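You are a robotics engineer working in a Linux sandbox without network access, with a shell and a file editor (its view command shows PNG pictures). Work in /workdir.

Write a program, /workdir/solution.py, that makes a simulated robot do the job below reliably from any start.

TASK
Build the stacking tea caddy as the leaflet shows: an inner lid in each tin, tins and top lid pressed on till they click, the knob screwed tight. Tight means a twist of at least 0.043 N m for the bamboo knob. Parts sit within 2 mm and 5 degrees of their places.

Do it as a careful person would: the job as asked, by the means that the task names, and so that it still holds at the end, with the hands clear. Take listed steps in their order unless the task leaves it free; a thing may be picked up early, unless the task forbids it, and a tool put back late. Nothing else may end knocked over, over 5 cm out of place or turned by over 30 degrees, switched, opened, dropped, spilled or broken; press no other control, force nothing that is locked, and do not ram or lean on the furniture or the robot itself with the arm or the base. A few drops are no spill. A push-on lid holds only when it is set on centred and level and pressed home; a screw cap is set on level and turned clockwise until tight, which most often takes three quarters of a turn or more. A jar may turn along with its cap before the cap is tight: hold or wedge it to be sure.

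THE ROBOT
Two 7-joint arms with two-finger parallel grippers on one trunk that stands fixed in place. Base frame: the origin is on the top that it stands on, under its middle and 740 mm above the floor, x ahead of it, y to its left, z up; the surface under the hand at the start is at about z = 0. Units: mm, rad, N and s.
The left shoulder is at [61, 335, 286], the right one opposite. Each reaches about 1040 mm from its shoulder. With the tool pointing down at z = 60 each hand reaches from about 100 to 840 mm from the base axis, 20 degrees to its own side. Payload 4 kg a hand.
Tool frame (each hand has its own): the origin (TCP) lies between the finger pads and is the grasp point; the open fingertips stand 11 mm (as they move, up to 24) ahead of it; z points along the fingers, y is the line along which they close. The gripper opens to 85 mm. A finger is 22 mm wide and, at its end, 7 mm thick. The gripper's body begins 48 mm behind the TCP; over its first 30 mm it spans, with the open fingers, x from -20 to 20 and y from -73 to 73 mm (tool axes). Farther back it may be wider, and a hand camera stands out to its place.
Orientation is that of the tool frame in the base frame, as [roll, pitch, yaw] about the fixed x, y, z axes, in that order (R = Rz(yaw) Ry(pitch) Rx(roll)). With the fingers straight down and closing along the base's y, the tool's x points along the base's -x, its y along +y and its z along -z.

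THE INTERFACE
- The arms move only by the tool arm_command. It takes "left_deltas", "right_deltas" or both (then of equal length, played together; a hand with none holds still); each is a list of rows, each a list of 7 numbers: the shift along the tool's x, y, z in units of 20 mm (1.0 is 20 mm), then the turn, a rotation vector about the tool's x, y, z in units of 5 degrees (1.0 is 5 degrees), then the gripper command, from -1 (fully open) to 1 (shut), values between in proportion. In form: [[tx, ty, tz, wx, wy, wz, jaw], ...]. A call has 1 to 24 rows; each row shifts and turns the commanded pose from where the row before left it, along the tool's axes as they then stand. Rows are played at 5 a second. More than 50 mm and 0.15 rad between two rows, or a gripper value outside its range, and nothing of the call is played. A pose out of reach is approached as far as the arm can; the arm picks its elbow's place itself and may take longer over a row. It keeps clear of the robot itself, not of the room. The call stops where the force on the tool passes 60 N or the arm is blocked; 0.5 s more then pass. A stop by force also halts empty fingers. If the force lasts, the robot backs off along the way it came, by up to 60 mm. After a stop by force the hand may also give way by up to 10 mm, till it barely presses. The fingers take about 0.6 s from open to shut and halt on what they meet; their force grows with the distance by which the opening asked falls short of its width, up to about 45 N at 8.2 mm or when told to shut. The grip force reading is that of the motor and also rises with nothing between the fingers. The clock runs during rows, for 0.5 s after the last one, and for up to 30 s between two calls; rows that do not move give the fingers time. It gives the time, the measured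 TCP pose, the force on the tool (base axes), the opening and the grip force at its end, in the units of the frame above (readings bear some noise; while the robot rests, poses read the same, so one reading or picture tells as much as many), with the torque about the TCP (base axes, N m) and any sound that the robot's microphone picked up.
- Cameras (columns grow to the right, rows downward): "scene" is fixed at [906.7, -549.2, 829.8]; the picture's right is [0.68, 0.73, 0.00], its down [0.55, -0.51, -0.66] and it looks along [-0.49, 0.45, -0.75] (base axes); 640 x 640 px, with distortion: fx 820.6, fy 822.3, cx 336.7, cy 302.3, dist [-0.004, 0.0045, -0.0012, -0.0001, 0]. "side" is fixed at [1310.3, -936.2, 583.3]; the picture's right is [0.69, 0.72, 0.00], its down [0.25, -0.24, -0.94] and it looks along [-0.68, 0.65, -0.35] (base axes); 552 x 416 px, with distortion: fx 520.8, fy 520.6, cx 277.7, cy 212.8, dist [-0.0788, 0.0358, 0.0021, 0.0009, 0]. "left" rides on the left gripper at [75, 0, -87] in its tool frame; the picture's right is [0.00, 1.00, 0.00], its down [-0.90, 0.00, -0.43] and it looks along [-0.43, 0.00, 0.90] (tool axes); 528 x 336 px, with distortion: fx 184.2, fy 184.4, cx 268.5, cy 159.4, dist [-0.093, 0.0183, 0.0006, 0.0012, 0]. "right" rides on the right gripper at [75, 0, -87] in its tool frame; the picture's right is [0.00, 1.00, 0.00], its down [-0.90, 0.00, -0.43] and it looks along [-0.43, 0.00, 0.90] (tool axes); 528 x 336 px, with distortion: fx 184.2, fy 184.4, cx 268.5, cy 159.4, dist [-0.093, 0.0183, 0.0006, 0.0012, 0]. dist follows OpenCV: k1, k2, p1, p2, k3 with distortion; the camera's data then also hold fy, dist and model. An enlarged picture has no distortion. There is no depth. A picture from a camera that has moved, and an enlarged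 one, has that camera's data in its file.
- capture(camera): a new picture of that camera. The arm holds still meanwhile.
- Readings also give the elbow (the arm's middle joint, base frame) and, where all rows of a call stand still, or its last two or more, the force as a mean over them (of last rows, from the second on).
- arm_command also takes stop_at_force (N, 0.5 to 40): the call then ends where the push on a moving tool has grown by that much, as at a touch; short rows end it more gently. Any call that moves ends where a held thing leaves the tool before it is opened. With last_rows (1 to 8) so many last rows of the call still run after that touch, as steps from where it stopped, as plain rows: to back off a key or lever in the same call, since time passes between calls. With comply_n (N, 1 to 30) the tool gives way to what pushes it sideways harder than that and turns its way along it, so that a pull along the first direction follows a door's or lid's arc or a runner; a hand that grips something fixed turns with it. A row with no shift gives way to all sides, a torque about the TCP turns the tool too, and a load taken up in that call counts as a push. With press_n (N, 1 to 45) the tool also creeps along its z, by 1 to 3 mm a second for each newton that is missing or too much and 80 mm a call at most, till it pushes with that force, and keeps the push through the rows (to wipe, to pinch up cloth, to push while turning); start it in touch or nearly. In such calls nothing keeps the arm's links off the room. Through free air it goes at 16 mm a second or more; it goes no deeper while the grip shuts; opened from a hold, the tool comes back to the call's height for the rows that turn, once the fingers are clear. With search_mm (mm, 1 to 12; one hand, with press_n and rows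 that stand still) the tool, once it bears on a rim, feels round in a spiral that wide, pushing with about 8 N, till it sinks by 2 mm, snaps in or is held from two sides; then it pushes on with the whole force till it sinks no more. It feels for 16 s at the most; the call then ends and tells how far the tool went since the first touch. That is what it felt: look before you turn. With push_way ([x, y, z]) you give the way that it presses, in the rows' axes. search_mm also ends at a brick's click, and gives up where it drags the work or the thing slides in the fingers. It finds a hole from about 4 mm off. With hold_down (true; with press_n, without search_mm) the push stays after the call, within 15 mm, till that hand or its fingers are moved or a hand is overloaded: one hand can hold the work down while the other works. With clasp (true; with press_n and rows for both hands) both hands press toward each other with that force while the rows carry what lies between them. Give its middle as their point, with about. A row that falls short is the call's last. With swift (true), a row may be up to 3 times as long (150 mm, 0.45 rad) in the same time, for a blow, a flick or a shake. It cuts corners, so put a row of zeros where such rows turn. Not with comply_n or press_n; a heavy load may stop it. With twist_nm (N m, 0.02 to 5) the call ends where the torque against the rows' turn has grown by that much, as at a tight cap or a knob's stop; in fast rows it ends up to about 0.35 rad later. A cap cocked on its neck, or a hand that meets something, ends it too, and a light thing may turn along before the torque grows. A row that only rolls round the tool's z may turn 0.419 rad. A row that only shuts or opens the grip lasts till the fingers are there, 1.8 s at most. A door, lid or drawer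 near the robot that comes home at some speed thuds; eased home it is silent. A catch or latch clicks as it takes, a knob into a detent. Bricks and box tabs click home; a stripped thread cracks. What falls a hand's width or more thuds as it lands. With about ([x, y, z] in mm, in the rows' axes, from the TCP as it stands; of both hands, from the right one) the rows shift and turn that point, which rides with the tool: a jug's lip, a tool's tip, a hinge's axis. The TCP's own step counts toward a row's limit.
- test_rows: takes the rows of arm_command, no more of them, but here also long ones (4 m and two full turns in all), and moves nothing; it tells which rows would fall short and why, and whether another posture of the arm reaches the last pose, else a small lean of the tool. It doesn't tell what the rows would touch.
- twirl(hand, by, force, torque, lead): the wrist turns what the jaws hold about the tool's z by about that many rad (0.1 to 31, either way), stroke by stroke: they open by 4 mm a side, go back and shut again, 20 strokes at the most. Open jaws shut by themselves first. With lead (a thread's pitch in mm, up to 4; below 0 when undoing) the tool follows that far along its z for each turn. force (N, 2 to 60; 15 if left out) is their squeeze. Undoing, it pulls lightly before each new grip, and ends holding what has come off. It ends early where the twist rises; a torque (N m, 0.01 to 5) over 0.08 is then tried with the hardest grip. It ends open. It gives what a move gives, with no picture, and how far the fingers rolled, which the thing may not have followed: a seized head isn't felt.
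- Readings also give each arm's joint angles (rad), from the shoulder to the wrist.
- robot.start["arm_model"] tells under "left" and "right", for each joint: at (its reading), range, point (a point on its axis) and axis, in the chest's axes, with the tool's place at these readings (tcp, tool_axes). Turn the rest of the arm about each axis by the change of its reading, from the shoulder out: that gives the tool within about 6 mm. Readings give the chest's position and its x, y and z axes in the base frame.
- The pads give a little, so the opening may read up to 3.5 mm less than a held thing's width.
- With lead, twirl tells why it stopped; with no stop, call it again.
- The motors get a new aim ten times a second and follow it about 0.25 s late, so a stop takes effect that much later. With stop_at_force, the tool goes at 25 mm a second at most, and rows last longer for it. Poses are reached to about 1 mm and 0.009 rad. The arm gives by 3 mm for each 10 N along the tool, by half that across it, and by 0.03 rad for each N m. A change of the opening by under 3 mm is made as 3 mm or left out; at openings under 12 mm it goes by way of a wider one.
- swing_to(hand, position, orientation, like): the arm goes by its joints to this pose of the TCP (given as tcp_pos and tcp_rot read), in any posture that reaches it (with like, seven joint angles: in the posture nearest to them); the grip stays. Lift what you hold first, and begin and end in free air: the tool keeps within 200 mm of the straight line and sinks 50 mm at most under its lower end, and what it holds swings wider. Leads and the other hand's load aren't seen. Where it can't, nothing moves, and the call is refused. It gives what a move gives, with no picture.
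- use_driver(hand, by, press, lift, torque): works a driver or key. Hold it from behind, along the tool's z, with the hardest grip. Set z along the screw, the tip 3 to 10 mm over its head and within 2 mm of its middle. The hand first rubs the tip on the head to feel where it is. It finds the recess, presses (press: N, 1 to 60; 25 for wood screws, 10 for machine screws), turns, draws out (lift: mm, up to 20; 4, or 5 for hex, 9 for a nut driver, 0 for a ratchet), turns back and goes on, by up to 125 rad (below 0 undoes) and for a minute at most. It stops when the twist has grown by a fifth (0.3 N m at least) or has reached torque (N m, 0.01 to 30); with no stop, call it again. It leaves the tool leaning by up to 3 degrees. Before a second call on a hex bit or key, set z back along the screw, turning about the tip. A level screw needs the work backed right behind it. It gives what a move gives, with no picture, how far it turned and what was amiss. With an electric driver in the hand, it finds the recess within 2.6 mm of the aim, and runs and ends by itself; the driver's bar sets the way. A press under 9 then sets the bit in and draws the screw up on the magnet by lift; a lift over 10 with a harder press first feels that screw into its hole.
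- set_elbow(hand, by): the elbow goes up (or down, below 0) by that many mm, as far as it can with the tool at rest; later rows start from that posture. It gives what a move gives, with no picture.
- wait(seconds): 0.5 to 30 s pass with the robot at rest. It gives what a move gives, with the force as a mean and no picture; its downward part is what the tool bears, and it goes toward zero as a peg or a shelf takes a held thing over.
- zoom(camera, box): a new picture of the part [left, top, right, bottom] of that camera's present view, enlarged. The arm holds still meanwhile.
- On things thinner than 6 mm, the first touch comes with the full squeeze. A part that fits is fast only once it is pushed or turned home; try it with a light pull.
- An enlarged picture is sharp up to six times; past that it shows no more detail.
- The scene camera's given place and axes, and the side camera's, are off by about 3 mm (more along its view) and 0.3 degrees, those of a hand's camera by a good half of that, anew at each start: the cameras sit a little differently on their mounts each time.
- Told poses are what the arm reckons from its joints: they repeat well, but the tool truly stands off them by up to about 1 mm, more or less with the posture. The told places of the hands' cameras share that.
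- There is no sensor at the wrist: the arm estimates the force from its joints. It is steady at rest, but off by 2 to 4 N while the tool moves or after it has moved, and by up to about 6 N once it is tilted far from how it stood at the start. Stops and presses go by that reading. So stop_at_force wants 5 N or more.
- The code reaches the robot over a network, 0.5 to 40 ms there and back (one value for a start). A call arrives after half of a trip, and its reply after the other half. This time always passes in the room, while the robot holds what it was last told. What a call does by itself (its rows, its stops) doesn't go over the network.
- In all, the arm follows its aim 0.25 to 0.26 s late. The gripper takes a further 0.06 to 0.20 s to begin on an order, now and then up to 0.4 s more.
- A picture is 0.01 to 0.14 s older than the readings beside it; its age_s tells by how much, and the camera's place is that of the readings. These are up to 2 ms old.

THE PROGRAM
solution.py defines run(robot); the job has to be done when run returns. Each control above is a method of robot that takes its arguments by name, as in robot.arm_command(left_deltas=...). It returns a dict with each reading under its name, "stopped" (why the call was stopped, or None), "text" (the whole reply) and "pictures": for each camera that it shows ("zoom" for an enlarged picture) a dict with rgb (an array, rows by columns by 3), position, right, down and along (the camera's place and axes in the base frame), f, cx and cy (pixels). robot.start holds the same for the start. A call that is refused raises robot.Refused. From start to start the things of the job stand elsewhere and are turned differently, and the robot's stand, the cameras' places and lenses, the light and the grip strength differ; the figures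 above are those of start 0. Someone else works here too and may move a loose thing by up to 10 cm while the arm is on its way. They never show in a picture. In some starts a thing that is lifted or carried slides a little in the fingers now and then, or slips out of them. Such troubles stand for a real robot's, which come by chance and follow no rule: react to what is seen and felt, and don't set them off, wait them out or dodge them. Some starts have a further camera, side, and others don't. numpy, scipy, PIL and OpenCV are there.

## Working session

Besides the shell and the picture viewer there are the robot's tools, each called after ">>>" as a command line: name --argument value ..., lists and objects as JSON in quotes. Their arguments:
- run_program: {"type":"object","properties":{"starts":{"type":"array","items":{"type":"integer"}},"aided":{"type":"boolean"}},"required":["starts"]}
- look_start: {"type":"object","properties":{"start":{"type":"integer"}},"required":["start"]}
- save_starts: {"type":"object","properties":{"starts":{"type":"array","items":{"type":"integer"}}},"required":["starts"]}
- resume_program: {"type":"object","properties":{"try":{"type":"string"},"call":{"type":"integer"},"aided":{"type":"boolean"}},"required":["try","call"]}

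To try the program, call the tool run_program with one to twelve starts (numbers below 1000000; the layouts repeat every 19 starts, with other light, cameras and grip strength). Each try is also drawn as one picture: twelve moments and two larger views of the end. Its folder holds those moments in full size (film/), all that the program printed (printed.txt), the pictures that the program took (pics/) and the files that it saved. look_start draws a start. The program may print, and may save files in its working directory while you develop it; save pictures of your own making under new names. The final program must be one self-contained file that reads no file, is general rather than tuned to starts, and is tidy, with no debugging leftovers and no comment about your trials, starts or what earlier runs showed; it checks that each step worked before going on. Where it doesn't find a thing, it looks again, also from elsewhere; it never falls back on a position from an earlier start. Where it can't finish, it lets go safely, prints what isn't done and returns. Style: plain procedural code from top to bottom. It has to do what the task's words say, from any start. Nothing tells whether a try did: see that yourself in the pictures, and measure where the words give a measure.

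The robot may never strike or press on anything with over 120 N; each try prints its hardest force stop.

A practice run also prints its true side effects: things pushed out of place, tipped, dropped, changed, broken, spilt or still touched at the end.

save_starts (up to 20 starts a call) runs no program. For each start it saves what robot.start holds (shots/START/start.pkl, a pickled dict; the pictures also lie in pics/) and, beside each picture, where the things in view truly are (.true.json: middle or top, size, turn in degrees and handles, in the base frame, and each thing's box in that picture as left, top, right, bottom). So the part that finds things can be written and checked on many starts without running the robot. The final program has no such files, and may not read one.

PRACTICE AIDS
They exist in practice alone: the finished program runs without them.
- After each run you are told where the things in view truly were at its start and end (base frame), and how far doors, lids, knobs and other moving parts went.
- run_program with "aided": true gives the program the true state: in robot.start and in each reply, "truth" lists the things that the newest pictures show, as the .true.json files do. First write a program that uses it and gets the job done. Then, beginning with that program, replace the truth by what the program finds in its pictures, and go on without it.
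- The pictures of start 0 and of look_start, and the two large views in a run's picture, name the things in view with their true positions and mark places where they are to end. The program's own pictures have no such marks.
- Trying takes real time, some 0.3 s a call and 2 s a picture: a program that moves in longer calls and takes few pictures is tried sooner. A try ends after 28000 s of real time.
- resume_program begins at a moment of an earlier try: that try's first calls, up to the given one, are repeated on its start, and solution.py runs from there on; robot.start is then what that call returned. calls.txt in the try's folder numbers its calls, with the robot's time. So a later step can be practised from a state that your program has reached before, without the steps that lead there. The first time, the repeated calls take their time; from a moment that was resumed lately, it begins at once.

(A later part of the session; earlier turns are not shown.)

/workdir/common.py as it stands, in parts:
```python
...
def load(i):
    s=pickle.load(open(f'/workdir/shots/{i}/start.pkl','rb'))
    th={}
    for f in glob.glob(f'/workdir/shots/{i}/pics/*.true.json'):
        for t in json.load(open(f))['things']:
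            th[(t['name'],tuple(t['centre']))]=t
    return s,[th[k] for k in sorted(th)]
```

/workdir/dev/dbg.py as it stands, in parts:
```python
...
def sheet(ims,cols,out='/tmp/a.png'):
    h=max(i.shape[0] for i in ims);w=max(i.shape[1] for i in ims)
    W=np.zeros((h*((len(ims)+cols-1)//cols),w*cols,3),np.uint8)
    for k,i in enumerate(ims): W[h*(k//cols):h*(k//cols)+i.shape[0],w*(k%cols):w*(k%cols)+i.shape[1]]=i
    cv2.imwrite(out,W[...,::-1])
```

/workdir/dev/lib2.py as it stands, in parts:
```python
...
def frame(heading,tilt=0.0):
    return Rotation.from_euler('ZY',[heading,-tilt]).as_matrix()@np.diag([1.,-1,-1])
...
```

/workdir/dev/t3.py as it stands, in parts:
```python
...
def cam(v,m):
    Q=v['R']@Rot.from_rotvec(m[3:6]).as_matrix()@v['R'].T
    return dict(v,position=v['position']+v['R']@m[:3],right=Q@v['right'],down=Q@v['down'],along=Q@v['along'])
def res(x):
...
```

View /tmp/a.png

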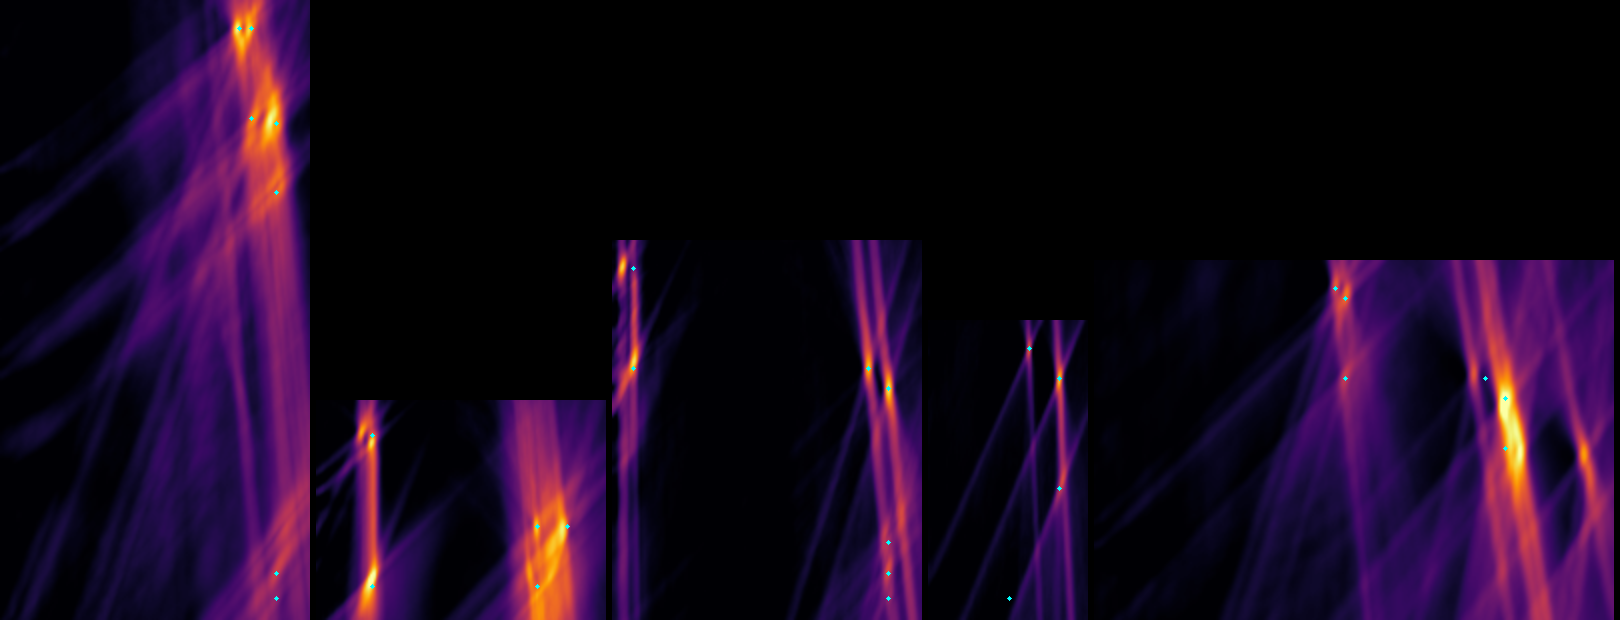

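```bash
cd /workdir/dev; cat > vis.py <<'EOF'
import cv2
import numpy as np
from scipy.spatial.transform import Rotation

# Turned shapes as (radius, height) in mm: the section, the rings that show as edges, and the upright walls.
SHAPE = {
    'tin': dict(section=[(0, 0), (28.4, 0), (28.4, 47.6), (25.8, 48), (25.8, 57), (24.6, 57), (24.6, 21), (0, 21)],
                rings=[(28.5, 0), (28.5, 2.5), (28.1, 47.8), (26, 48), (25.8, 57), (24.6, 57)],
                walls=[(28.4, 0, 48), (25.8, 48, 57)]),
    'inner': dict(section=[(0, 0), (24.4, 0), (24.4, 6), (25.6, 6), (25.6, 7.2), (23, 7.2), (23, 1.2), (6.5, 1.2),
                           (6.5, 15.4), (5.4, 16.4), (0, 16.4)],
                  rings=[(25.7, 7), (23, 7.2), (23, 1.2), (6.5, 1.5), (6.5, 15.4)],
                  walls=[(6.5, 1.2, 15.4)]),
    'top': dict(section=[(0, 0), (28.6, 0), (28.6, 21), (26.6, 23), (3, 23), (3, 32), (2, 33), (0, 33)],
                rings=[(28.6, 0), (28.6, 2.5), (28.6, 21), (26.6, 23), (3, 23.2), (3, 32), (2, 33)],
                walls=[(28.6, 0, 21), (3, 23, 32)]),
    'knob': dict(section=[(0, 0), (9, 0), (9, 7.5), (14, 11), (14, 22), (11, 25), (0, 25)],
                 rings=[(9, 0), (14, 11), (14, 22), (11, 25)],
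                 walls=[(9, 0, 7.5), (14, 11, 22)]),
    'foot': dict(section=[(0, 6), (50, 6), (50, 14.5), (42, 14.5), (42, 19.4), (39, 22.2), (26, 22.2), (26, 30.3),
                          (25, 31.2), (0, 31.2)],
                 rings=[(42, 19.4), (39, 22.2), (26, 22.2), (26, 30.3), (25, 31.2)],
                 walls=[]),
}


def project(view, points):
    """Pixels of points given in the base frame."""
    d = points - view['position']
    depth = np.maximum(d @ view['along'], 1.0)
    x, y = d @ view['right'] / depth, d @ view['down'] / depth
    if 'dist' in view:
        k1, k2, p1, p2, k3 = view['dist']
        r2 = x * x + y * y
        gain = 1 + r2 * (k1 + r2 * (k2 + r2 * k3))
        x, y = x * gain + 2 * p1 * x * y + p2 * (r2 + 2 * x * x), y * gain + p1 * (r2 + 2 * y * y) + 2 * p2 * x * y
    return np.stack([view['cx'] + view['f'] * x, view['cy'] + view.get('fy', view['f']) * y], -1)


def sample(image, pixels):
    flat = np.float32(pixels).reshape(-1, pixels.shape[-2], 2)
    return cv2.remap(image, flat, None, cv2.INTER_LINEAR).reshape(pixels.shape[:-1] + image.shape[2:])


def outline(shape, eye):
    """Edge points of a part that can be seen from the eye, and their tangents, all in the part's frame."""
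    points, tangents = [], []
    for r, z in SHAPE[shape]['rings']:
        a = np.linspace(0, 2 * np.pi, int(12 + 1.6 * r), endpoint=False)
        points.append(np.c_[r * np.cos(a), r * np.sin(a), np.full_like(a, z)])
        tangents.append(np.c_[-np.sin(a), np.cos(a), 0 * a])
    for r, z0, z1 in SHAPE[shape]['walls']:
        if np.hypot(*eye[:2]) > r + 0.3 * abs(eye[2]):
            z = np.arange(z0 + 1, z1, 3.0)
            for a in np.arctan2(eye[1], eye[0]) + np.array([-1, 1]) * np.arccos(r / np.hypot(*eye[:2])):
                points.append(np.c_[np.tile([r * np.cos(a), r * np.sin(a)], (len(z), 1)), z])
                tangents.append(np.tile([0, 0, 1.0], (len(z), 1)))
    points, tangents = np.vstack(points), np.vstack(tangents)
    solid = np.zeros((600, 600), np.uint8)
    cv2.fillPoly(solid, [np.int32(np.array(SHAPE[shape]['section']) * 8 + [0, 8])], 1)
    solid = cv2.erode(solid, np.ones((5, 5), np.uint8))
    rays = (eye - points) / np.linalg.norm(eye - points, axis=1, keepdims=True)
    steps = points[:, None] + rays[:, None] * np.arange(0.5, 80, 0.5)[:, None]
    cells = np.clip([steps[..., 2] * 8 + 8, np.hypot(steps[..., 0], steps[..., 1]) * 8], 0, 599).astype(int)
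    seen = ~solid[cells[0], cells[1]].any(1)
    return points[seen], tangents[seen]


def edge_field(view, sigma):
    """Each pixel's edge as a vector: its length the strength (0 to 1), its angle twice the edge's."""
    image = cv2.GaussianBlur(np.sqrt(view['rgb'].astype(np.float32) + 4), (0, 0), sigma)
    gx, gy = (cv2.Sobel(image, -1, *d, scale=sigma / 8) for d in ((1, 0), (0, 1)))
    field = np.dstack([(gy * gy - gx * gx).mean(2), -2 * (gx * gy).mean(2)])
    size = np.sqrt(np.linalg.norm(field, axis=2, keepdims=True)) + 1e-6
    return field / size / (size + 0.25)


def fit(view, shape, origin, moves, axes=np.eye(3), hidden=None):
    """Lay a part's outline on a picture. Each row of moves is the largest shift (mm) and turn (rad) about
    the part's origin to try in one direction. Gives the match (0 to 1), the origin and the axes."""
    origin, moves = np.array(origin, float), np.array(moves, float)
    scale = view['f'] / np.linalg.norm(origin - view['position'])
    points, tangents = outline(shape, (view['position'] - origin) @ axes)
    if hidden:
        seen = ~hidden(origin + points @ axes.T)
        points, tangents = points[seen], tangents[seen]

    def posed(amounts):
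        change = np.atleast_2d(amounts) @ moves
        turned = Rotation.from_rotvec(change[:, 3:]).as_matrix() @ axes
        return origin + change[:, :3], turned

    def drawn(amounts):
        origins, turned = posed(amounts)
        world = origins[:, None] + points @ turned.transpose(0, 2, 1)
        pixels = project(view, world)
        d = project(view, world + 0.1 * tangents @ turned.transpose(0, 2, 1)) - pixels
        return pixels, np.arctan2(d[..., 1], d[..., 0])

    def strength(field, pixels, angle):
        edges = sample(field, pixels)
        return edges[..., 0] * np.cos(2 * angle) + edges[..., 1] * np.sin(2 * angle)

    count = len(moves)
    travel = np.linalg.norm(drawn(np.eye(count))[0] - drawn(np.zeros(count))[0], axis=2).mean(1)
    sigma = max(0.8, 0.9 * scale)
    ticks = [np.linspace(-1, 1, 2 * int(t / sigma / 1.2) + 1) if t > 1.2 * sigma else [0.0] for t in travel]
    grid = np.stack(np.meshgrid(*ticks), -1).reshape(-1, count)
    scores = strength(edge_field(view, sigma), *drawn(grid)).mean(1)
    field = edge_field(view, max(0.7, 0.25 * scale))
    results = []
    for amounts in grid[np.argsort(-scores)[:4]]:
        for window in np.repeat([1.0, 0.6, 0.35], 4) * sigma + 0.3:
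            pixels, angle = drawn(amounts + np.vstack([np.zeros(count), 0.01 * np.eye(count)]))
            normal = np.c_[-np.sin(angle[0]), np.cos(angle[0])]
            offsets = np.linspace(-2.5, 2.5, 21)[:, None] * window
            along = np.maximum(strength(field, pixels[0] + offsets[..., None] * normal, angle[0]), 0)
            along *= np.exp(-0.25 * (offsets / window) ** 2)
            weight, gap = along.max(0), offsets[along.argmax(0), 0]
            slope = ((pixels[1:] - pixels[0]) * normal).sum(2) / 0.01
            amounts = amounts + np.linalg.solve((slope * weight) @ slope.T + 2 * np.eye(count),
                                                (slope * weight) @ gap - 2 * amounts)
        results.append((strength(field, *drawn(amounts)).mean(), *(part[0] for part in posed(amounts))))
    return max(results, key=lambda result: result[0])


def slides(span, rise=0):
    return [[span, 0, 0, 0, 0, 0], [0, span, 0, 0, 0, 0]] + ([[0, 0, rise, 0, 0, 0]] if rise else [])
EOF
cat > t2.py <<'EOF'
import vis,dbg,numpy as np,pickle,cv2,time
from scipy.spatial.transform import Rotation as Rot
np.set_printoptions(precision=2,suppress=True)
D=pickle.load(open('../runs/024_start15/geo.pkl','rb')); x=np.load('mount.npy'); kinds=['tin','inner','top','knob','foot']
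for k,t,v in D:
    v=dict(v,position=v['position']+v['R']@x[:3]); i=kinds.index(k)
    P=np.r_[t['centre'][:2]+x[6+2*i:8+2*i],0.]; P0=P+[2,-3,0]; t0=time.time()
    s2,o2,A=vis.fit(v,k,P0,vis.slides(8)); t0=time.time()-t0
    ray=(P-v['position'])/np.linalg.norm(P-v['position'])
    s,o,A=vis.fit(v,k,P0,vis.slides(8)+[[*(ray*8),0,0,0]])
    s5,o5,A=vis.fit(v,k,P0,vis.slides(6)+[[*(ray*6),0,0,0],[0,0,0,.06,0,0],[0,0,0,0,.06,0]])
    print('%-5s %.2f'%(k,s2),((o2-P)@v['R'])[:2],'| %.2f'%s,(o-P)@v['R'],'| %.2f'%s5,(o5-P)@v['R'],np.degrees(A[:,2]@v['R'])[:2].round(1) if abs(v['R'][2,2])>.99 else np.degrees(A[:2,2]).round(1),round(t0,2))
EOF
python3 t2.py
```

```text
inner 0.70 [-0.02 -0.48] | 0.71 [-0.34 -0.5   0.66] | 0.71 [-0.34 -0.51  0.68] [-0.1  0.6] 0.07
inner 0.65 [-0.21  0.67] | 0.66 [-0.59  0.67  0.75] | 0.66 [-0.45  0.73  0.51] [-0.1 -0.6] 0.07
inner 0.70 [0.33 0.21] | 0.68 [-0.33 -0.24  3.94] | 0.72 [0.31 0.21 1.01] [ 0.4 -0.5] 0.06
inner 0.71 [0.05 1.07] | 0.74 [0.26 1.03 2.48] | 0.77 [0.47 1.1  2.04] [-1.8 -1.4] 0.07
inner 0.70 [ 0.13 -0.27] | 0.71 [-0.18 -0.3   0.61] | 0.71 [-0.2  -0.31  0.64] [-0.   0.1] 0.07
inner 0.70 [-0.25  0.34] | 0.70 [-0.46  0.34  0.63] | 0.70 [-0.58  0.37  0.99] [-0.7 -0. ] 0.07
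inner 0.65 [ 0.21 -0.18] | 0.65 [-0.01 -0.17  0.45] | 0.65 [-0.11 -0.17  0.7 ] [0.2 0.2] 0.06
inner 0.65 [0.21 0.28] | 0.65 [ 0.53  0.3  -0.9 ] | 0.66 [ 0.26  0.28 -0.28] [ 0.5 -0.3] 0.07
tin   0.53 [-0.41 -0.05] | 0.53 [-0.31 -0.06 -0.25] | 0.54 [-0.53  0.02 -0.29] [0.1 0.1] 0.07
tin   0.62 [-0.08 -0.56] | 0.63 [-0.26 -0.57  0.48] | 0.64 [-0.37 -0.7   0.44] [-0.  0.] 0.07Traceback (most recent call last):
  File "/workdir/dev/t2.py", line 11, in <module>
    s5,o5,A=vis.fit(v,k,P0,vis.slides(6)+[[*(ray*6),0,0,0],[0,0,0,.06,0,0],[0,0,0,0,.06,0]])
            ~~~~~~~^^^^^^^^^^^^^^^^^^^^^^^^^^^^^^^^^^^^^^^^^^^^^^^^^^^^^^^^^^^^^^^^^^^^^^^^^
  File "/workdir/dev/vis.py", line 109, in fit
    scores = strength(edge_field(view, sigma), *drawn(grid)).mean(1)
             ~~~~~~~~^^^^^^^^^^^^^^^^^^^^^^^^^^^^^^^^^^^^^^^
  File "/workdir/dev/vis.py", line 101, in strength
    edges = sample(field, pixels)
  File "/workdir/dev/vis.py", line 42, in sample
    return cv2.remap(image, flat, None, cv2.INTER_LINEAR).reshape(pixels.shape[:-1] + image.shape[2:])
           ~~~~~~~~~^^^^^^^^^^^^^^^^^^^^^^^^^^^^^^^^^^^^^
cv2.error: OpenCV(4.12.0) /io/opencv/modules/imgproc/src/imgwarp.cpp:1713: error: (-215:Assertion failed) dst.cols < SHRT_MAX && dst.rows < SHRT_MAX && src.cols < SHRT_MAX && src.rows < SHRT_MAX in function 'remap'
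```

```bash
cd /workdir/dev; python3 - <<'EOF'
s=open('vis.py').read()
s=s.replace("""        return origin + change[:, :3], turned
""","""        return origin + change[:, :3] + (axes - turned)[:, :, 2] * points[:, 2].mean(), turned
""")
s=s.replace("""    sigma = max(0.8, 0.9 * scale)
    ticks = [np.linspace(-1, 1, 2 * int(t / sigma / 1.2) + 1) if t > 1.2 * sigma else [0.0] for t in travel]
""","""    sigma = max(0.8, 0.8 * scale)
    while np.prod(2 * (travel // sigma) + 1) > 4000:
        sigma *= 1.1
    ticks = [np.arange(-n, n + 1) / max(n, 1) for n in travel // sigma]
""")
open('vis.py','w').write(s)
EOF
python3 t2.py | tail -26
```

```text
tin   0.53 [-0.41 -0.05] | 0.53 [-0.3  -0.06 -0.27] | 0.54 [-0.56  0.08 -0.25] [0.1 0. ] 0.06
tin   0.62 [-0.07 -0.57] | 0.63 [-0.26 -0.57  0.48] | 0.64 [-0.37 -0.67  0.45] [-0.  0.] 0.06
tin   0.77 [0.08 0.11] | 0.77 [ 0.08  0.11 -0.07] | 0.77 [-0.13 -0.06 -0.04] [0.3 0.2] 0.07
tin   0.74 [0.45 0.29] | 0.83 [0.47 0.32 2.07] | 0.83 [0.68 0.38 2.03] [ 0.1 -0.1] 0.06
tin   0.59 [-0.1  -0.07] | 0.58 [-0.16 -0.08  0.15] | 0.59 [-0.2   0.21  0.14] [ 0.2 -0.7] 0.06
tin   0.57 [-0.04  0.15] | 0.55 [-0.51  0.19  1.46] | 0.56 [-0.76  0.54  1.54] [-0.5  0. ] 0.06
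tin   0.58 [ 0.18 -0.19] | 0.57 [-0.06 -0.21  0.72] | 0.58 [-0.03 -0.11  1.13] [-0.3  0. ] 0.06
tin   0.54 [-0.12 -0.06] | 0.54 [-0.62 -0.06  1.32] | 0.53 [-1.22  0.11  1.87] [ 0.4 -0.4] 0.07
top   0.57 [-0.2  -0.11] | 0.57 [-0.41 -0.12  0.58] | 0.58 [-0.78 -0.09  0.74] [ 0.9 -0.3] 0.04
top   0.53 [-0.15  0.06] | 0.55 [-0.4   0.04  0.66] | 0.56 [-0.79 -0.01  0.85] [1.2 0.3] 0.04
top   0.67 [-1.19 -0.35] | 0.68 [-1.13 -0.35 -0.57] | 0.68 [-1.37 -0.3  -0.56] [ 1.2 -0.1] 0.04
top   0.67 [0.32 0.16] | 0.67 [0.33 0.15 0.57] | 0.67 [0.31 0.12 0.54] [-0.1 -0.1] 0.05
top   0.54 [-0.49 -0.02] | 0.54 [-0.58 -0.01  0.25] | 0.54 [-0.87  0.16  0.3 ] [ 1.  -0.8] 0.05
top   0.57 [-0.8  -0.05] | 0.57 [-0.94 -0.05  0.87] | 0.57 [-1.26 -0.03  1.19] [ 0.5 -0.3] 0.04
knob  0.61 [-0.96 -0.46] | 0.61 [-0.61 -0.46 -0.73] | 0.61 [-0.62 -0.49 -0.69] [-0.3  0.4] 0.04
knob  0.62 [-0.08 -0.11] | 0.62 [-0.11 -0.11  0.06] | 0.62 [-0.11 -0.17  0.09] [0.1 0.4] 0.04
knob  0.60 [-0.03 -0.09] | 0.60 [-0.02 -0.08 -0.15] | 0.60 [-0.07 -0.13 -0.15] [0.1 0.2] 0.04
knob  0.61 [-0.07  0.2 ] | 0.61 [-0.07  0.2   0.1 ] | 0.61 [-0.02  0.26  0.09] [-0.2 -0.1] 0.04
knob  0.60 [-0.75 -0.16] | 0.61 [-0.36 -0.17 -0.88] | 0.61 [-0.23 -0.17 -0.88] [-0.3  0. ] 0.04
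foot  0.44 [ 0.18 -0.22] | 0.45 [ 0.52 -0.25 -1.02] | 0.47 [ 0.07 -0.14 -0.55] [ 0.8 -0.4] 0.05
foot  0.49 [0.21 0.14] | 0.49 [ 0.37  0.16 -0.43] | 0.49 [ 0.13  0.27 -0.22] [ 0.1 -0.4] 0.05
foot  0.48 [0.02 0.64] | 0.49 [ 0.04  0.66 -0.41] | 0.49 [ 0.1   0.49 -0.43] [-0.3  0.8] 0.07
foot  0.58 [-0.01  0.19] | 0.59 [0.01 0.2  0.68] | 0.59 [-0.14  0.25  0.69] [ 0.4 -0.1] 0.05
foot  0.50 [1.27 0.11] | 0.49 [ 1.35  0.12 -0.23] | 0.50 [1.02 0.23 0.11] [ 0.6 -0.4] 0.05
foot  0.59 [ 0.43 -0.19] | 0.59 [ 0.5  -0.2  -0.44] | 0.60 [ 0.27 -0.07 -0.08] [-0.4  0. ] 0.05
foot  0.49 [0.46 0.18] | 0.53 [ 0.97  0.15 -1.91] | 0.54 [ 0.55  0.19 -1.27] [ 0.3 -0.4] 0.05
```

```bash
cd /workdir/dev; cat > t4.py <<'EOF'
import sys;sys.path.insert(0,'..')
import vis,dbg,numpy as np,os,cv2,common
np.set_printoptions(precision=2,suppress=True,linewidth=150)
N=sorted(int(d) for d in os.listdir('../shots'))
C={}; ims=[]
for i in N:
    s,T=common.load(i)
    for cam in ('scene','side'):
        v=s['pictures'][cam]; v={k:(np.array(x) if isinstance(x,list) else x) for k,x in v.items()}
        g=np.stack(np.meshgrid(np.arange(150,800,20.),np.arange(-250,250,20.),[0.]),-1).reshape(-1,3)
        tab=np.median(vis.sample(v['rgb'],vis.project(v,g)),0); C.setdefault('table',[]).append(tab)
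        for t in T:
            n=t['name']; P=np.array(t['centre'],float)
            if 'leaf' in n: continue
            s_,o,A=vis.fit(v,'tin' if 'tin' in n else 'inner' if 'inner' in n else 'top' if 'top' in n else 'knob' if 'knob' in n else 'foot',[*P[:2],0],vis.slides(14))
            u=(v['position']-P)*[1,1,0];u/=np.linalg.norm(u)
            q=o+dict(g=u*28+[0,0,22],r=u*28+[0,0,22],i=[0,0,12],t=u*16+[0,0,23]).get(n[0],u*28+[0,0,22] if 'blue' in n else [0,0,22])
            C.setdefault(n,[]).append(vis.sample(v['rgb'],vis.project(v,q[None]))[0]/tab)
            C.setdefault('~'+cam+' '+n[-4:],[]).append([s_,*np.abs(o-P)[:2]])
    if i<19:
        ims.append(cv2.resize(s['pictures']['scene']['rgb'],(380,380),interpolation=cv2.INTER_AREA))
for k,v in sorted(C.items()): print(k,*np.percentile(v,[10,50,90],axis=0))
dbg.sheet(ims,5)
EOF
python3 t4.py
```

```text
bamboo caddy foot [1.28 1.06 0.76] [1.72 1.45 1.05] [1.83 1.52 1.11]
bamboo knob [1.46 1.22 0.85] [1.59 1.31 0.96] [1.7  1.41 1.06]
blue stacking tin [0.2  0.34 0.66] [0.24 0.4  0.76] [0.28 0.46 0.89]
green stacking tin [0.21 0.48 0.29] [0.25 0.56 0.35] [0.29 0.67 0.41]
inner lid [0.22 0.22 0.23] [0.35 0.35 0.37] [0.53 0.52 0.55]
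red stacking tin [0.65 0.21 0.19] [0.75 0.24 0.23] [0.86 0.27 0.26]
table [94.7 96.7 91. ] [113.  114.5 107. ] [136.6 135.6 132.2]
top lid [0.25 0.25 0.26] [0.4  0.39 0.41] [0.83 0.83 0.9 ]
~scene  lid [0.48 0.59 0.73] [0.55 3.92 3.42] [0.62 8.8  8.66]
~scene  tin [0.47 0.95 1.01] [0.51 3.94 3.66] [0.56 8.51 8.35]
~scene foot [0.53 0.71 0.57] [0.56 3.59 3.32] [0.59 7.69 8.04]
~scene knob [0.37 0.69 0.61] [0.48 2.63 3.17] [0.53 8.35 7.88]
~side  lid [0.26 0.35 0.45] [0.44 3.43 2.39] [ 0.53 11.03  7.65]
~side  tin [0.45 0.58 0.4 ] [0.53 3.53 2.91] [ 0.6  14.66  8.4 ]
~side foot [0.53 0.66 0.35] [0.56 3.35 2.09] [0.58 9.47 8.27]
~side knob [0.26 0.92 0.67] [0.39 3.8  3.12] [0.48 9.5  7.62]
```

View /tmp/a.png

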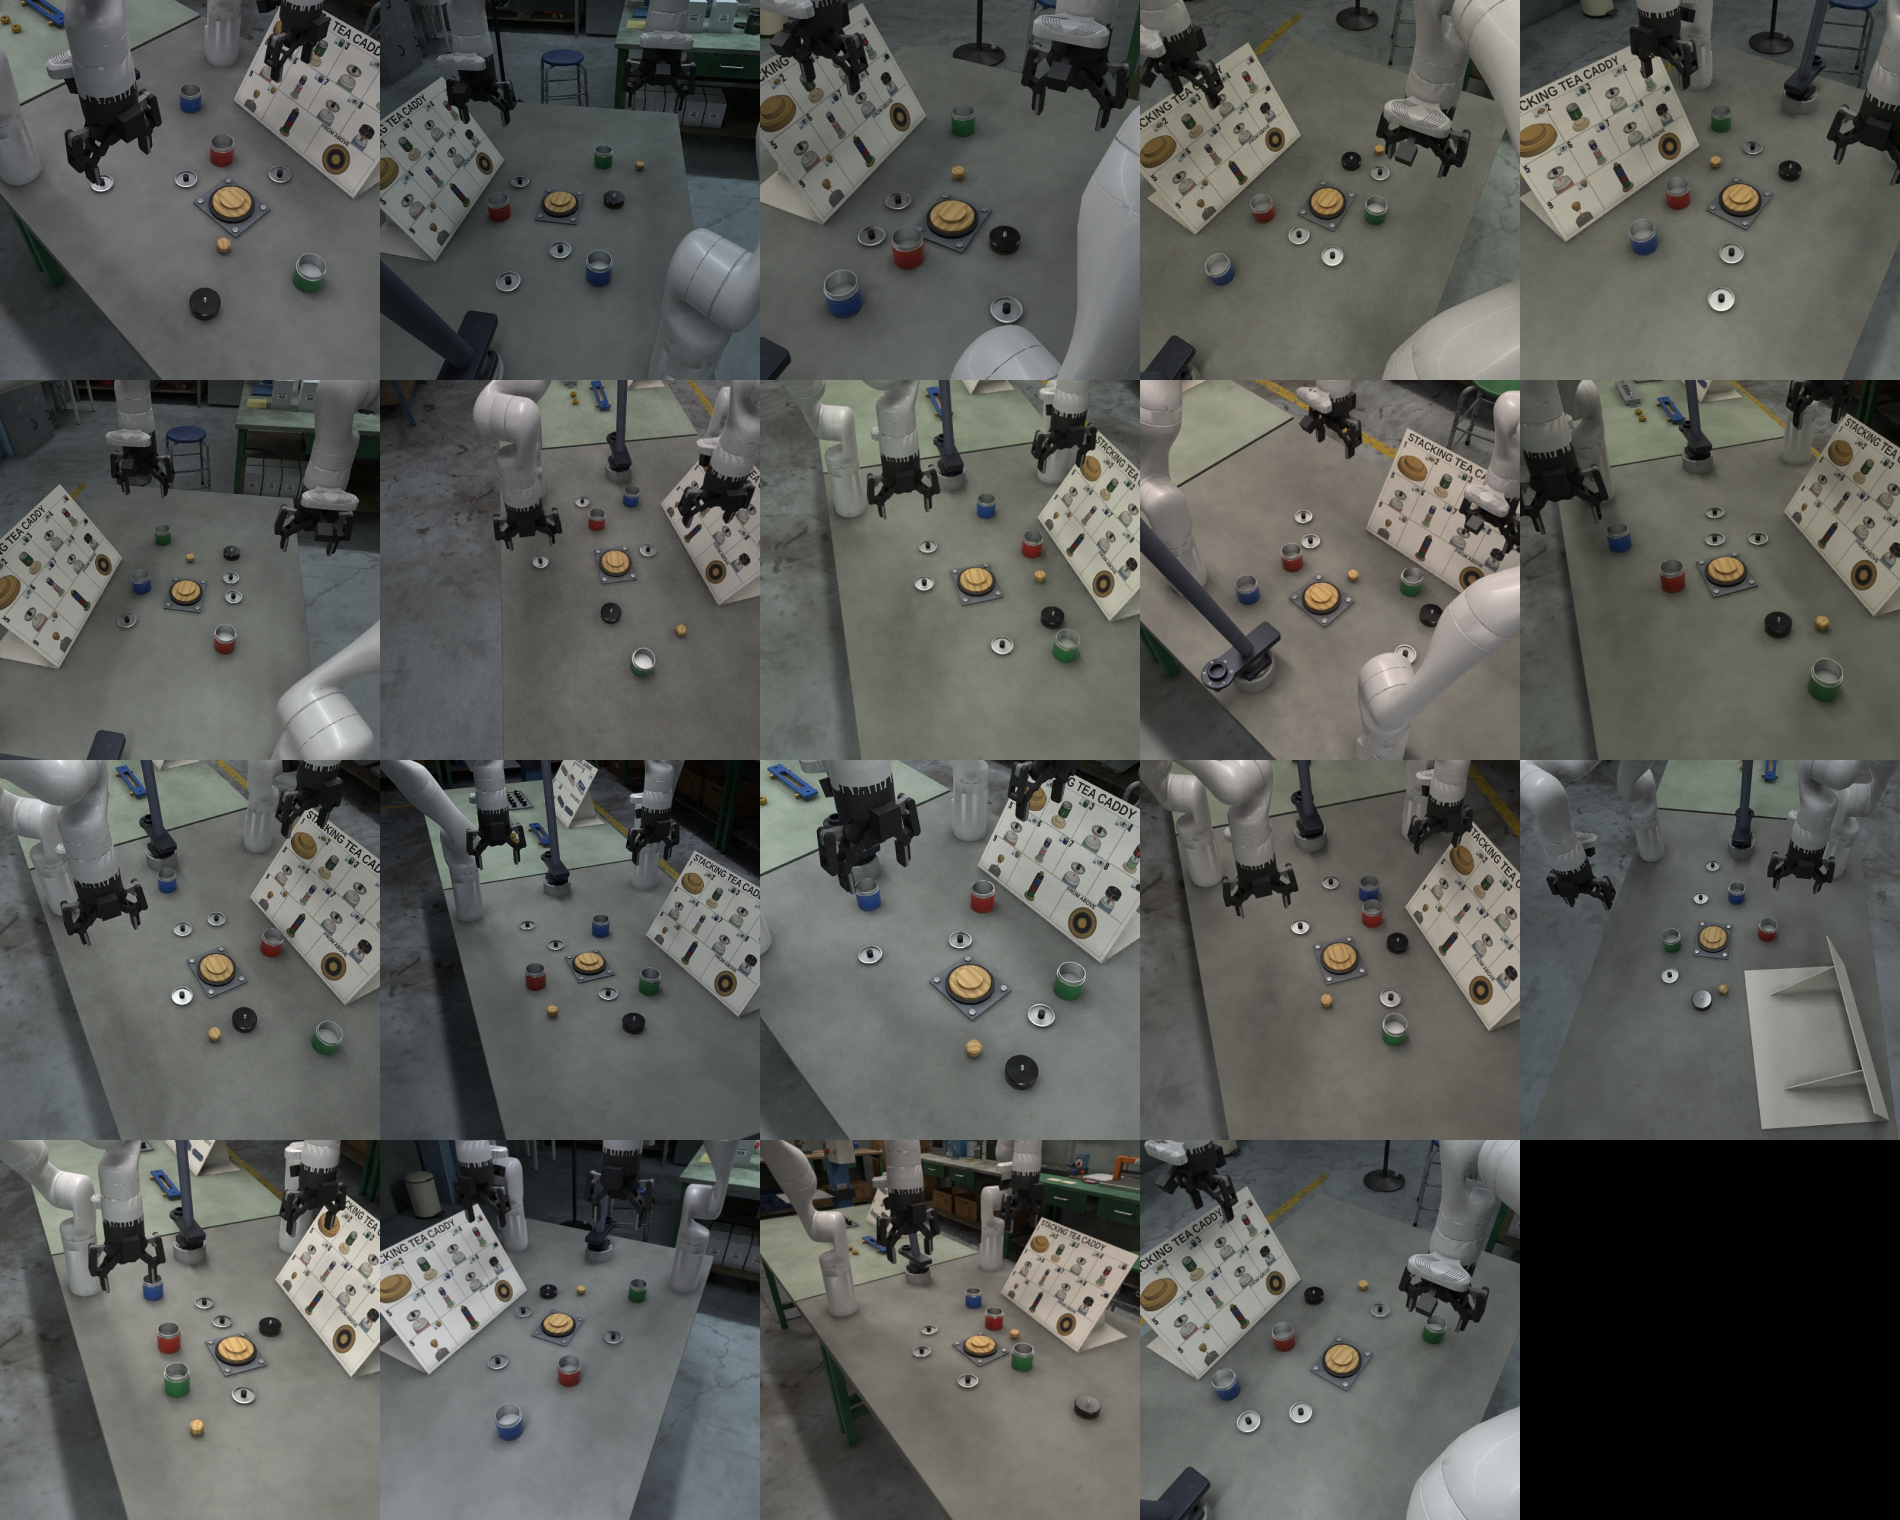

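```bash
cd /workdir/dev; cat > det.py <<'EOF'


# Shape, colour, a ring (radius, height) that has that colour, and the colour patch's least and largest area.
PARTS = {
    'foot': ('foot', 'bamboo', (33, 22.2), (1500, 9000)),
    'green tin': ('tin', 'green', (28.4, 25), (250, 5000)),
    'red tin': ('tin', 'red', (28.4, 25), (250, 5000)),
    'blue tin': ('tin', 'blue', (28.4, 25), (250, 5000)),
    'inner lid': ('inner', 'dark', (6.5, 10), (50, 900)),
    'top lid': ('top', 'dark', (28.6, 14), (300, 5000)),
    'knob': ('knob', 'bamboo', (12.5, 23.5), (200, 1300)),
}


def table_colour(view):
    spots = np.stack(np.meshgrid(np.arange(120, 800, 10.0), np.arange(-200, 200, 10.0), [0.0]), -1).reshape(-1, 3)
    pixels = project(view, spots)
    inside = ((pixels > 0) & (pixels < np.array(view['rgb'].shape[1::-1]) - 1)).all(1)
    return np.median(sample(view['rgb'], pixels[inside]), 0)


def colour_mask(view, colour):
    r, g, b = (cv2.GaussianBlur(view['rgb'].astype(np.float32), (0, 0), 0.6) / view['grey'] + 0.03).transpose(2, 0, 1)
    if colour == 'green':
        return (g > 1.35 * r) & (g > 1.2 * b)
    if colour == 'red':
        return (r > 1.65 * g) & (r > 1.65 * b)
    if colour == 'blue':
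        return (b > 1.6 * r) & (b > 1.35 * g)
    if colour == 'bamboo':
        return (r > 1.3 * b) & (g > 1.13 * b) & (r > 1.06 * g) & (r < 1.55 * g) & (r > 0.45)
    return np.maximum(np.maximum(r, g), b) < 0.62


def on_plane(view, pixel, z):
    lens = np.array([[view['f'], 0, view['cx']], [0, view.get('fy', view['f']), view['cy']], [0, 0, 1]])
    x, y = cv2.undistortPoints(np.array([[pixel]], float), lens, view.get('dist')).ravel()
    ray = view['along'] + x * view['right'] + y * view['down']
    return view['position'] + ray * (z - view['position'][2]) / min(ray[2], -1e-6)


def colour_share(view, name, origin, axes):
    """How much of the part's coloured ring, as far as it faces the camera, has its colour."""
    _, colour, (r, z), _ = PARTS[name]
    eye = (view['position'] - origin) @ axes
    a = np.arctan2(eye[1], eye[0]) + np.linspace(-0.9, 0.9, 15)
    ring = origin + np.c_[r * np.cos(a), r * np.sin(a), np.full_like(a, z)] @ axes.T
    return sample(np.float32(colour_mask(view, colour)), project(view, ring)).mean()


def patches(view, name):
    """Places on the table where the picture has a patch of the part's colour and size."""
    shape, colour, (_, z), (least, most) = PARTS[name]
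    _, _, stats, centres = cv2.connectedComponentsWithStats(np.uint8(colour_mask(view, colour)))
    places = []
    for area, centre in zip(stats[1:, cv2.CC_STAT_AREA], centres[1:]):
        p = on_plane(view, centre, z)
        ray = p - view['position']
        size = area * ((ray @ view['along']) / view['f']) ** 2 * (ray @ view['along']) / np.linalg.norm(ray)
        if least < size < most and 0 < p[0] < 1000 and abs(p[1]) < 480:
            places.append(np.r_[p[:2], 0])
    return places
EOF
cat vis.py det.py > vd.py
cat > t5.py <<'EOF'
import sys;sys.path.insert(0,'..')
import vd,dbg,numpy as np,os,cv2,common,time,pickle
np.set_printoptions(precision=2,suppress=True,linewidth=150)
N=sorted(int(d) for d in os.listdir('../shots'))
def nm(n): return 'foot' if 'foot' in n else 'knob' if 'knob' in n else n.replace('stacking ','')
R=[]
for i in N:
    s,T=common.load(i)
    for cam in ('scene','side'):
        v=s['pictures'][cam]; v={k:(np.array(x) if isinstance(x,list) else x) for k,x in v.items()}
        v['grey']=vd.table_colour(v)
        for name,(sh,*_) in vd.PARTS.items():
            tr=[np.array(t['centre'][:2]) for t in T if nm(t['name'])==name]; hit=set()
            P=vd.patches(v,name)
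            for p in P:
                m,o,A=vd.fit(v,sh,p,vd.slides(dict(tin=40,top=40,foot=25).get(sh,18))); c=vd.colour_share(v,name,o,A)
                d=[np.hypot(*(o[:2]-t)) for t in tr]; ok=bool(d) and min(d)<22
                if ok: hit.add(int(np.argmin(d)))
                R.append((i,cam,name,ok,m,c,o))
            for k in range(len(tr)):
                if k not in hit: R.append((i,cam,name,None,0,0,tr[k]))
pickle.dump(R,open('/tmp/R.pkl','wb'))
for cam in ('scene','side'):
    for name in vd.PARTS:
        Q=[r for r in R if r[1]==cam and r[2]==name]
        t=np.array([r[4:6] for r in Q if r[3]]); f=np.array([r[4:6] for r in Q if r[3] is False]+[(0,0)]); f2=f[f[:,1]>0.5]
        print(cam,name,'true',len(t),'m',np.percentile(t[:,0],[0,5,50]),'c',np.percentile(t[:,1],[0,5]),'false',len(f),len(f2),np.sort(f2[:,0])[::-1][:5],'missed',[r[0] for r in Q if r[3] is None])
EOF
time python3 t5.py
```

```text
scene foot true 39 m [0.51 0.52 0.56] c [1. 1.] false 1 0 [] missed []
scene green tin true 39 m [0.43 0.45 0.52] c [0.9  0.99] false 1 0 [] missed []
scene red tin true 38 m [0.45 0.45 0.51] c [0.9  0.99] false 1 0 [] missed [27]
scene blue tin true 38 m [0.42 0.45 0.51] c [0.89 1.  ] false 1 0 [] missed [27]
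scene inner lid true 151 m [0.17 0.25 0.52] c [0. 0.] false 1 0 [] missed []
scene top lid true 39 m [0.34 0.48 0.57] c [0.54 0.99] false 1 0 [] missed []
scene knob true 39 m [0.33 0.34 0.49] c [1. 1.] false 1 0 [] missed []
side foot true 39 m [0.45 0.5  0.56] c [1. 1.] false 1 0 [] missed []
side green tin true 38 m [0.45 0.48 0.52] c [0.99 1.  ] false 1 0 [] missed [4]
side red tin true 37 m [0.23 0.44 0.55] c [0.56 0.97] false 1 0 [] missed [17, 52]
side blue tin true 35 m [0.19 0.33 0.51] c [0.35 0.66] false 1 0 [] missed [8, 17, 46, 52]
side inner lid true 139 m [0.1  0.18 0.37] c [0.02 0.36] false 1 0 [] missed [4, 7, 17, 25, 36, 55, 128]
side top lid true 38 m [0.27 0.41 0.48] c [0.67 1.  ] false 1 0 [] missed [4]
side knob true 36 m [0.16 0.22 0.39] c [0.97 0.98] false 1 0 [] missed [15, 36, 71]
real	3m4.775s
user	2m56.229s
sys	0m10.225s
```

```bash
cd /workdir/dev; cat > t6.py <<'EOF'
import numpy as np,pickle,vd
np.set_printoptions(precision=2,suppress=True,linewidth=150)
R=pickle.load(open('/tmp/R.pkl','rb'))
for cam in ('scene','side'):
    for name in vd.PARTS:
        Q=[r for r in R if r[1]==cam and r[2]==name]
        f=[r for r in Q if r[3] is not None and not r[3]]; f2=sorted([r for r in f if r[5]>.5],key=lambda r:-r[4])
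        print(cam,name,len(f),len(f2),[(r[0],round(float(r[4]),2),r[6][:2].astype(int).tolist()) for r in f2[:4]])
EOF
python3 t6.py
```

```text
scene foot 44 39 [(29, 0.4, [594, 215]), (10, 0.39, [599, 203]), (28, 0.39, [664, 177]), (47, 0.38, [658, 176])]
scene green tin 14 0 []
scene red tin 2 1 [(27, 0.58, [280, 192])]
scene blue tin 1 1 [(27, 0.57, [128, 198])]
scene inner lid 661 150 [(27, 0.54, [423, 298]), (33, 0.43, [166, 11]), (33, 0.41, [309, 128]), (16, 0.37, [112, 186])]
scene top lid 275 32 [(1, 0.32, [674, -143]), (5, 0.3, [765, 77]), (17, 0.3, [643, -54]), (16, 0.3, [188, 203])]
scene knob 92 76 [(29, 0.46, [597, 217]), (13, 0.44, [662, 245]), (10, 0.44, [600, 207]), (6, 0.43, [510, 185])]
side foot 22 13 [(13, 0.22, [676, 259]), (2, 0.19, [673, 232]), (31, 0.19, [510, 237]), (18, 0.16, [553, 264])]
side green tin 15 3 [(4, 0.54, [187, -147]), (71, 0.15, [596, -442]), (13, 0.1, [568, -444])]
side red tin 2 2 [(52, 0.57, [361, 137]), (17, 0.51, [429, 27])]
side blue tin 4 2 [(52, 0.5, [222, 25]), (17, 0.46, [276, 65])]
side inner lid 490 107 [(16, 0.48, [646, 72]), (11, 0.47, [521, 112]), (11, 0.47, [390, -188]), (90, 0.46, [114, 60])]
side top lid 254 60 [(4, 0.5, [257, 102]), (11, 0.39, [488, -223]), (11, 0.39, [614, 64]), (9, 0.37, [866, -42])]
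side knob 32 21 [(29, 0.27, [588, 218]), (31, 0.26, [507, 261]), (3, 0.26, [586, 202]), (13, 0.26, [666, 261])]
```

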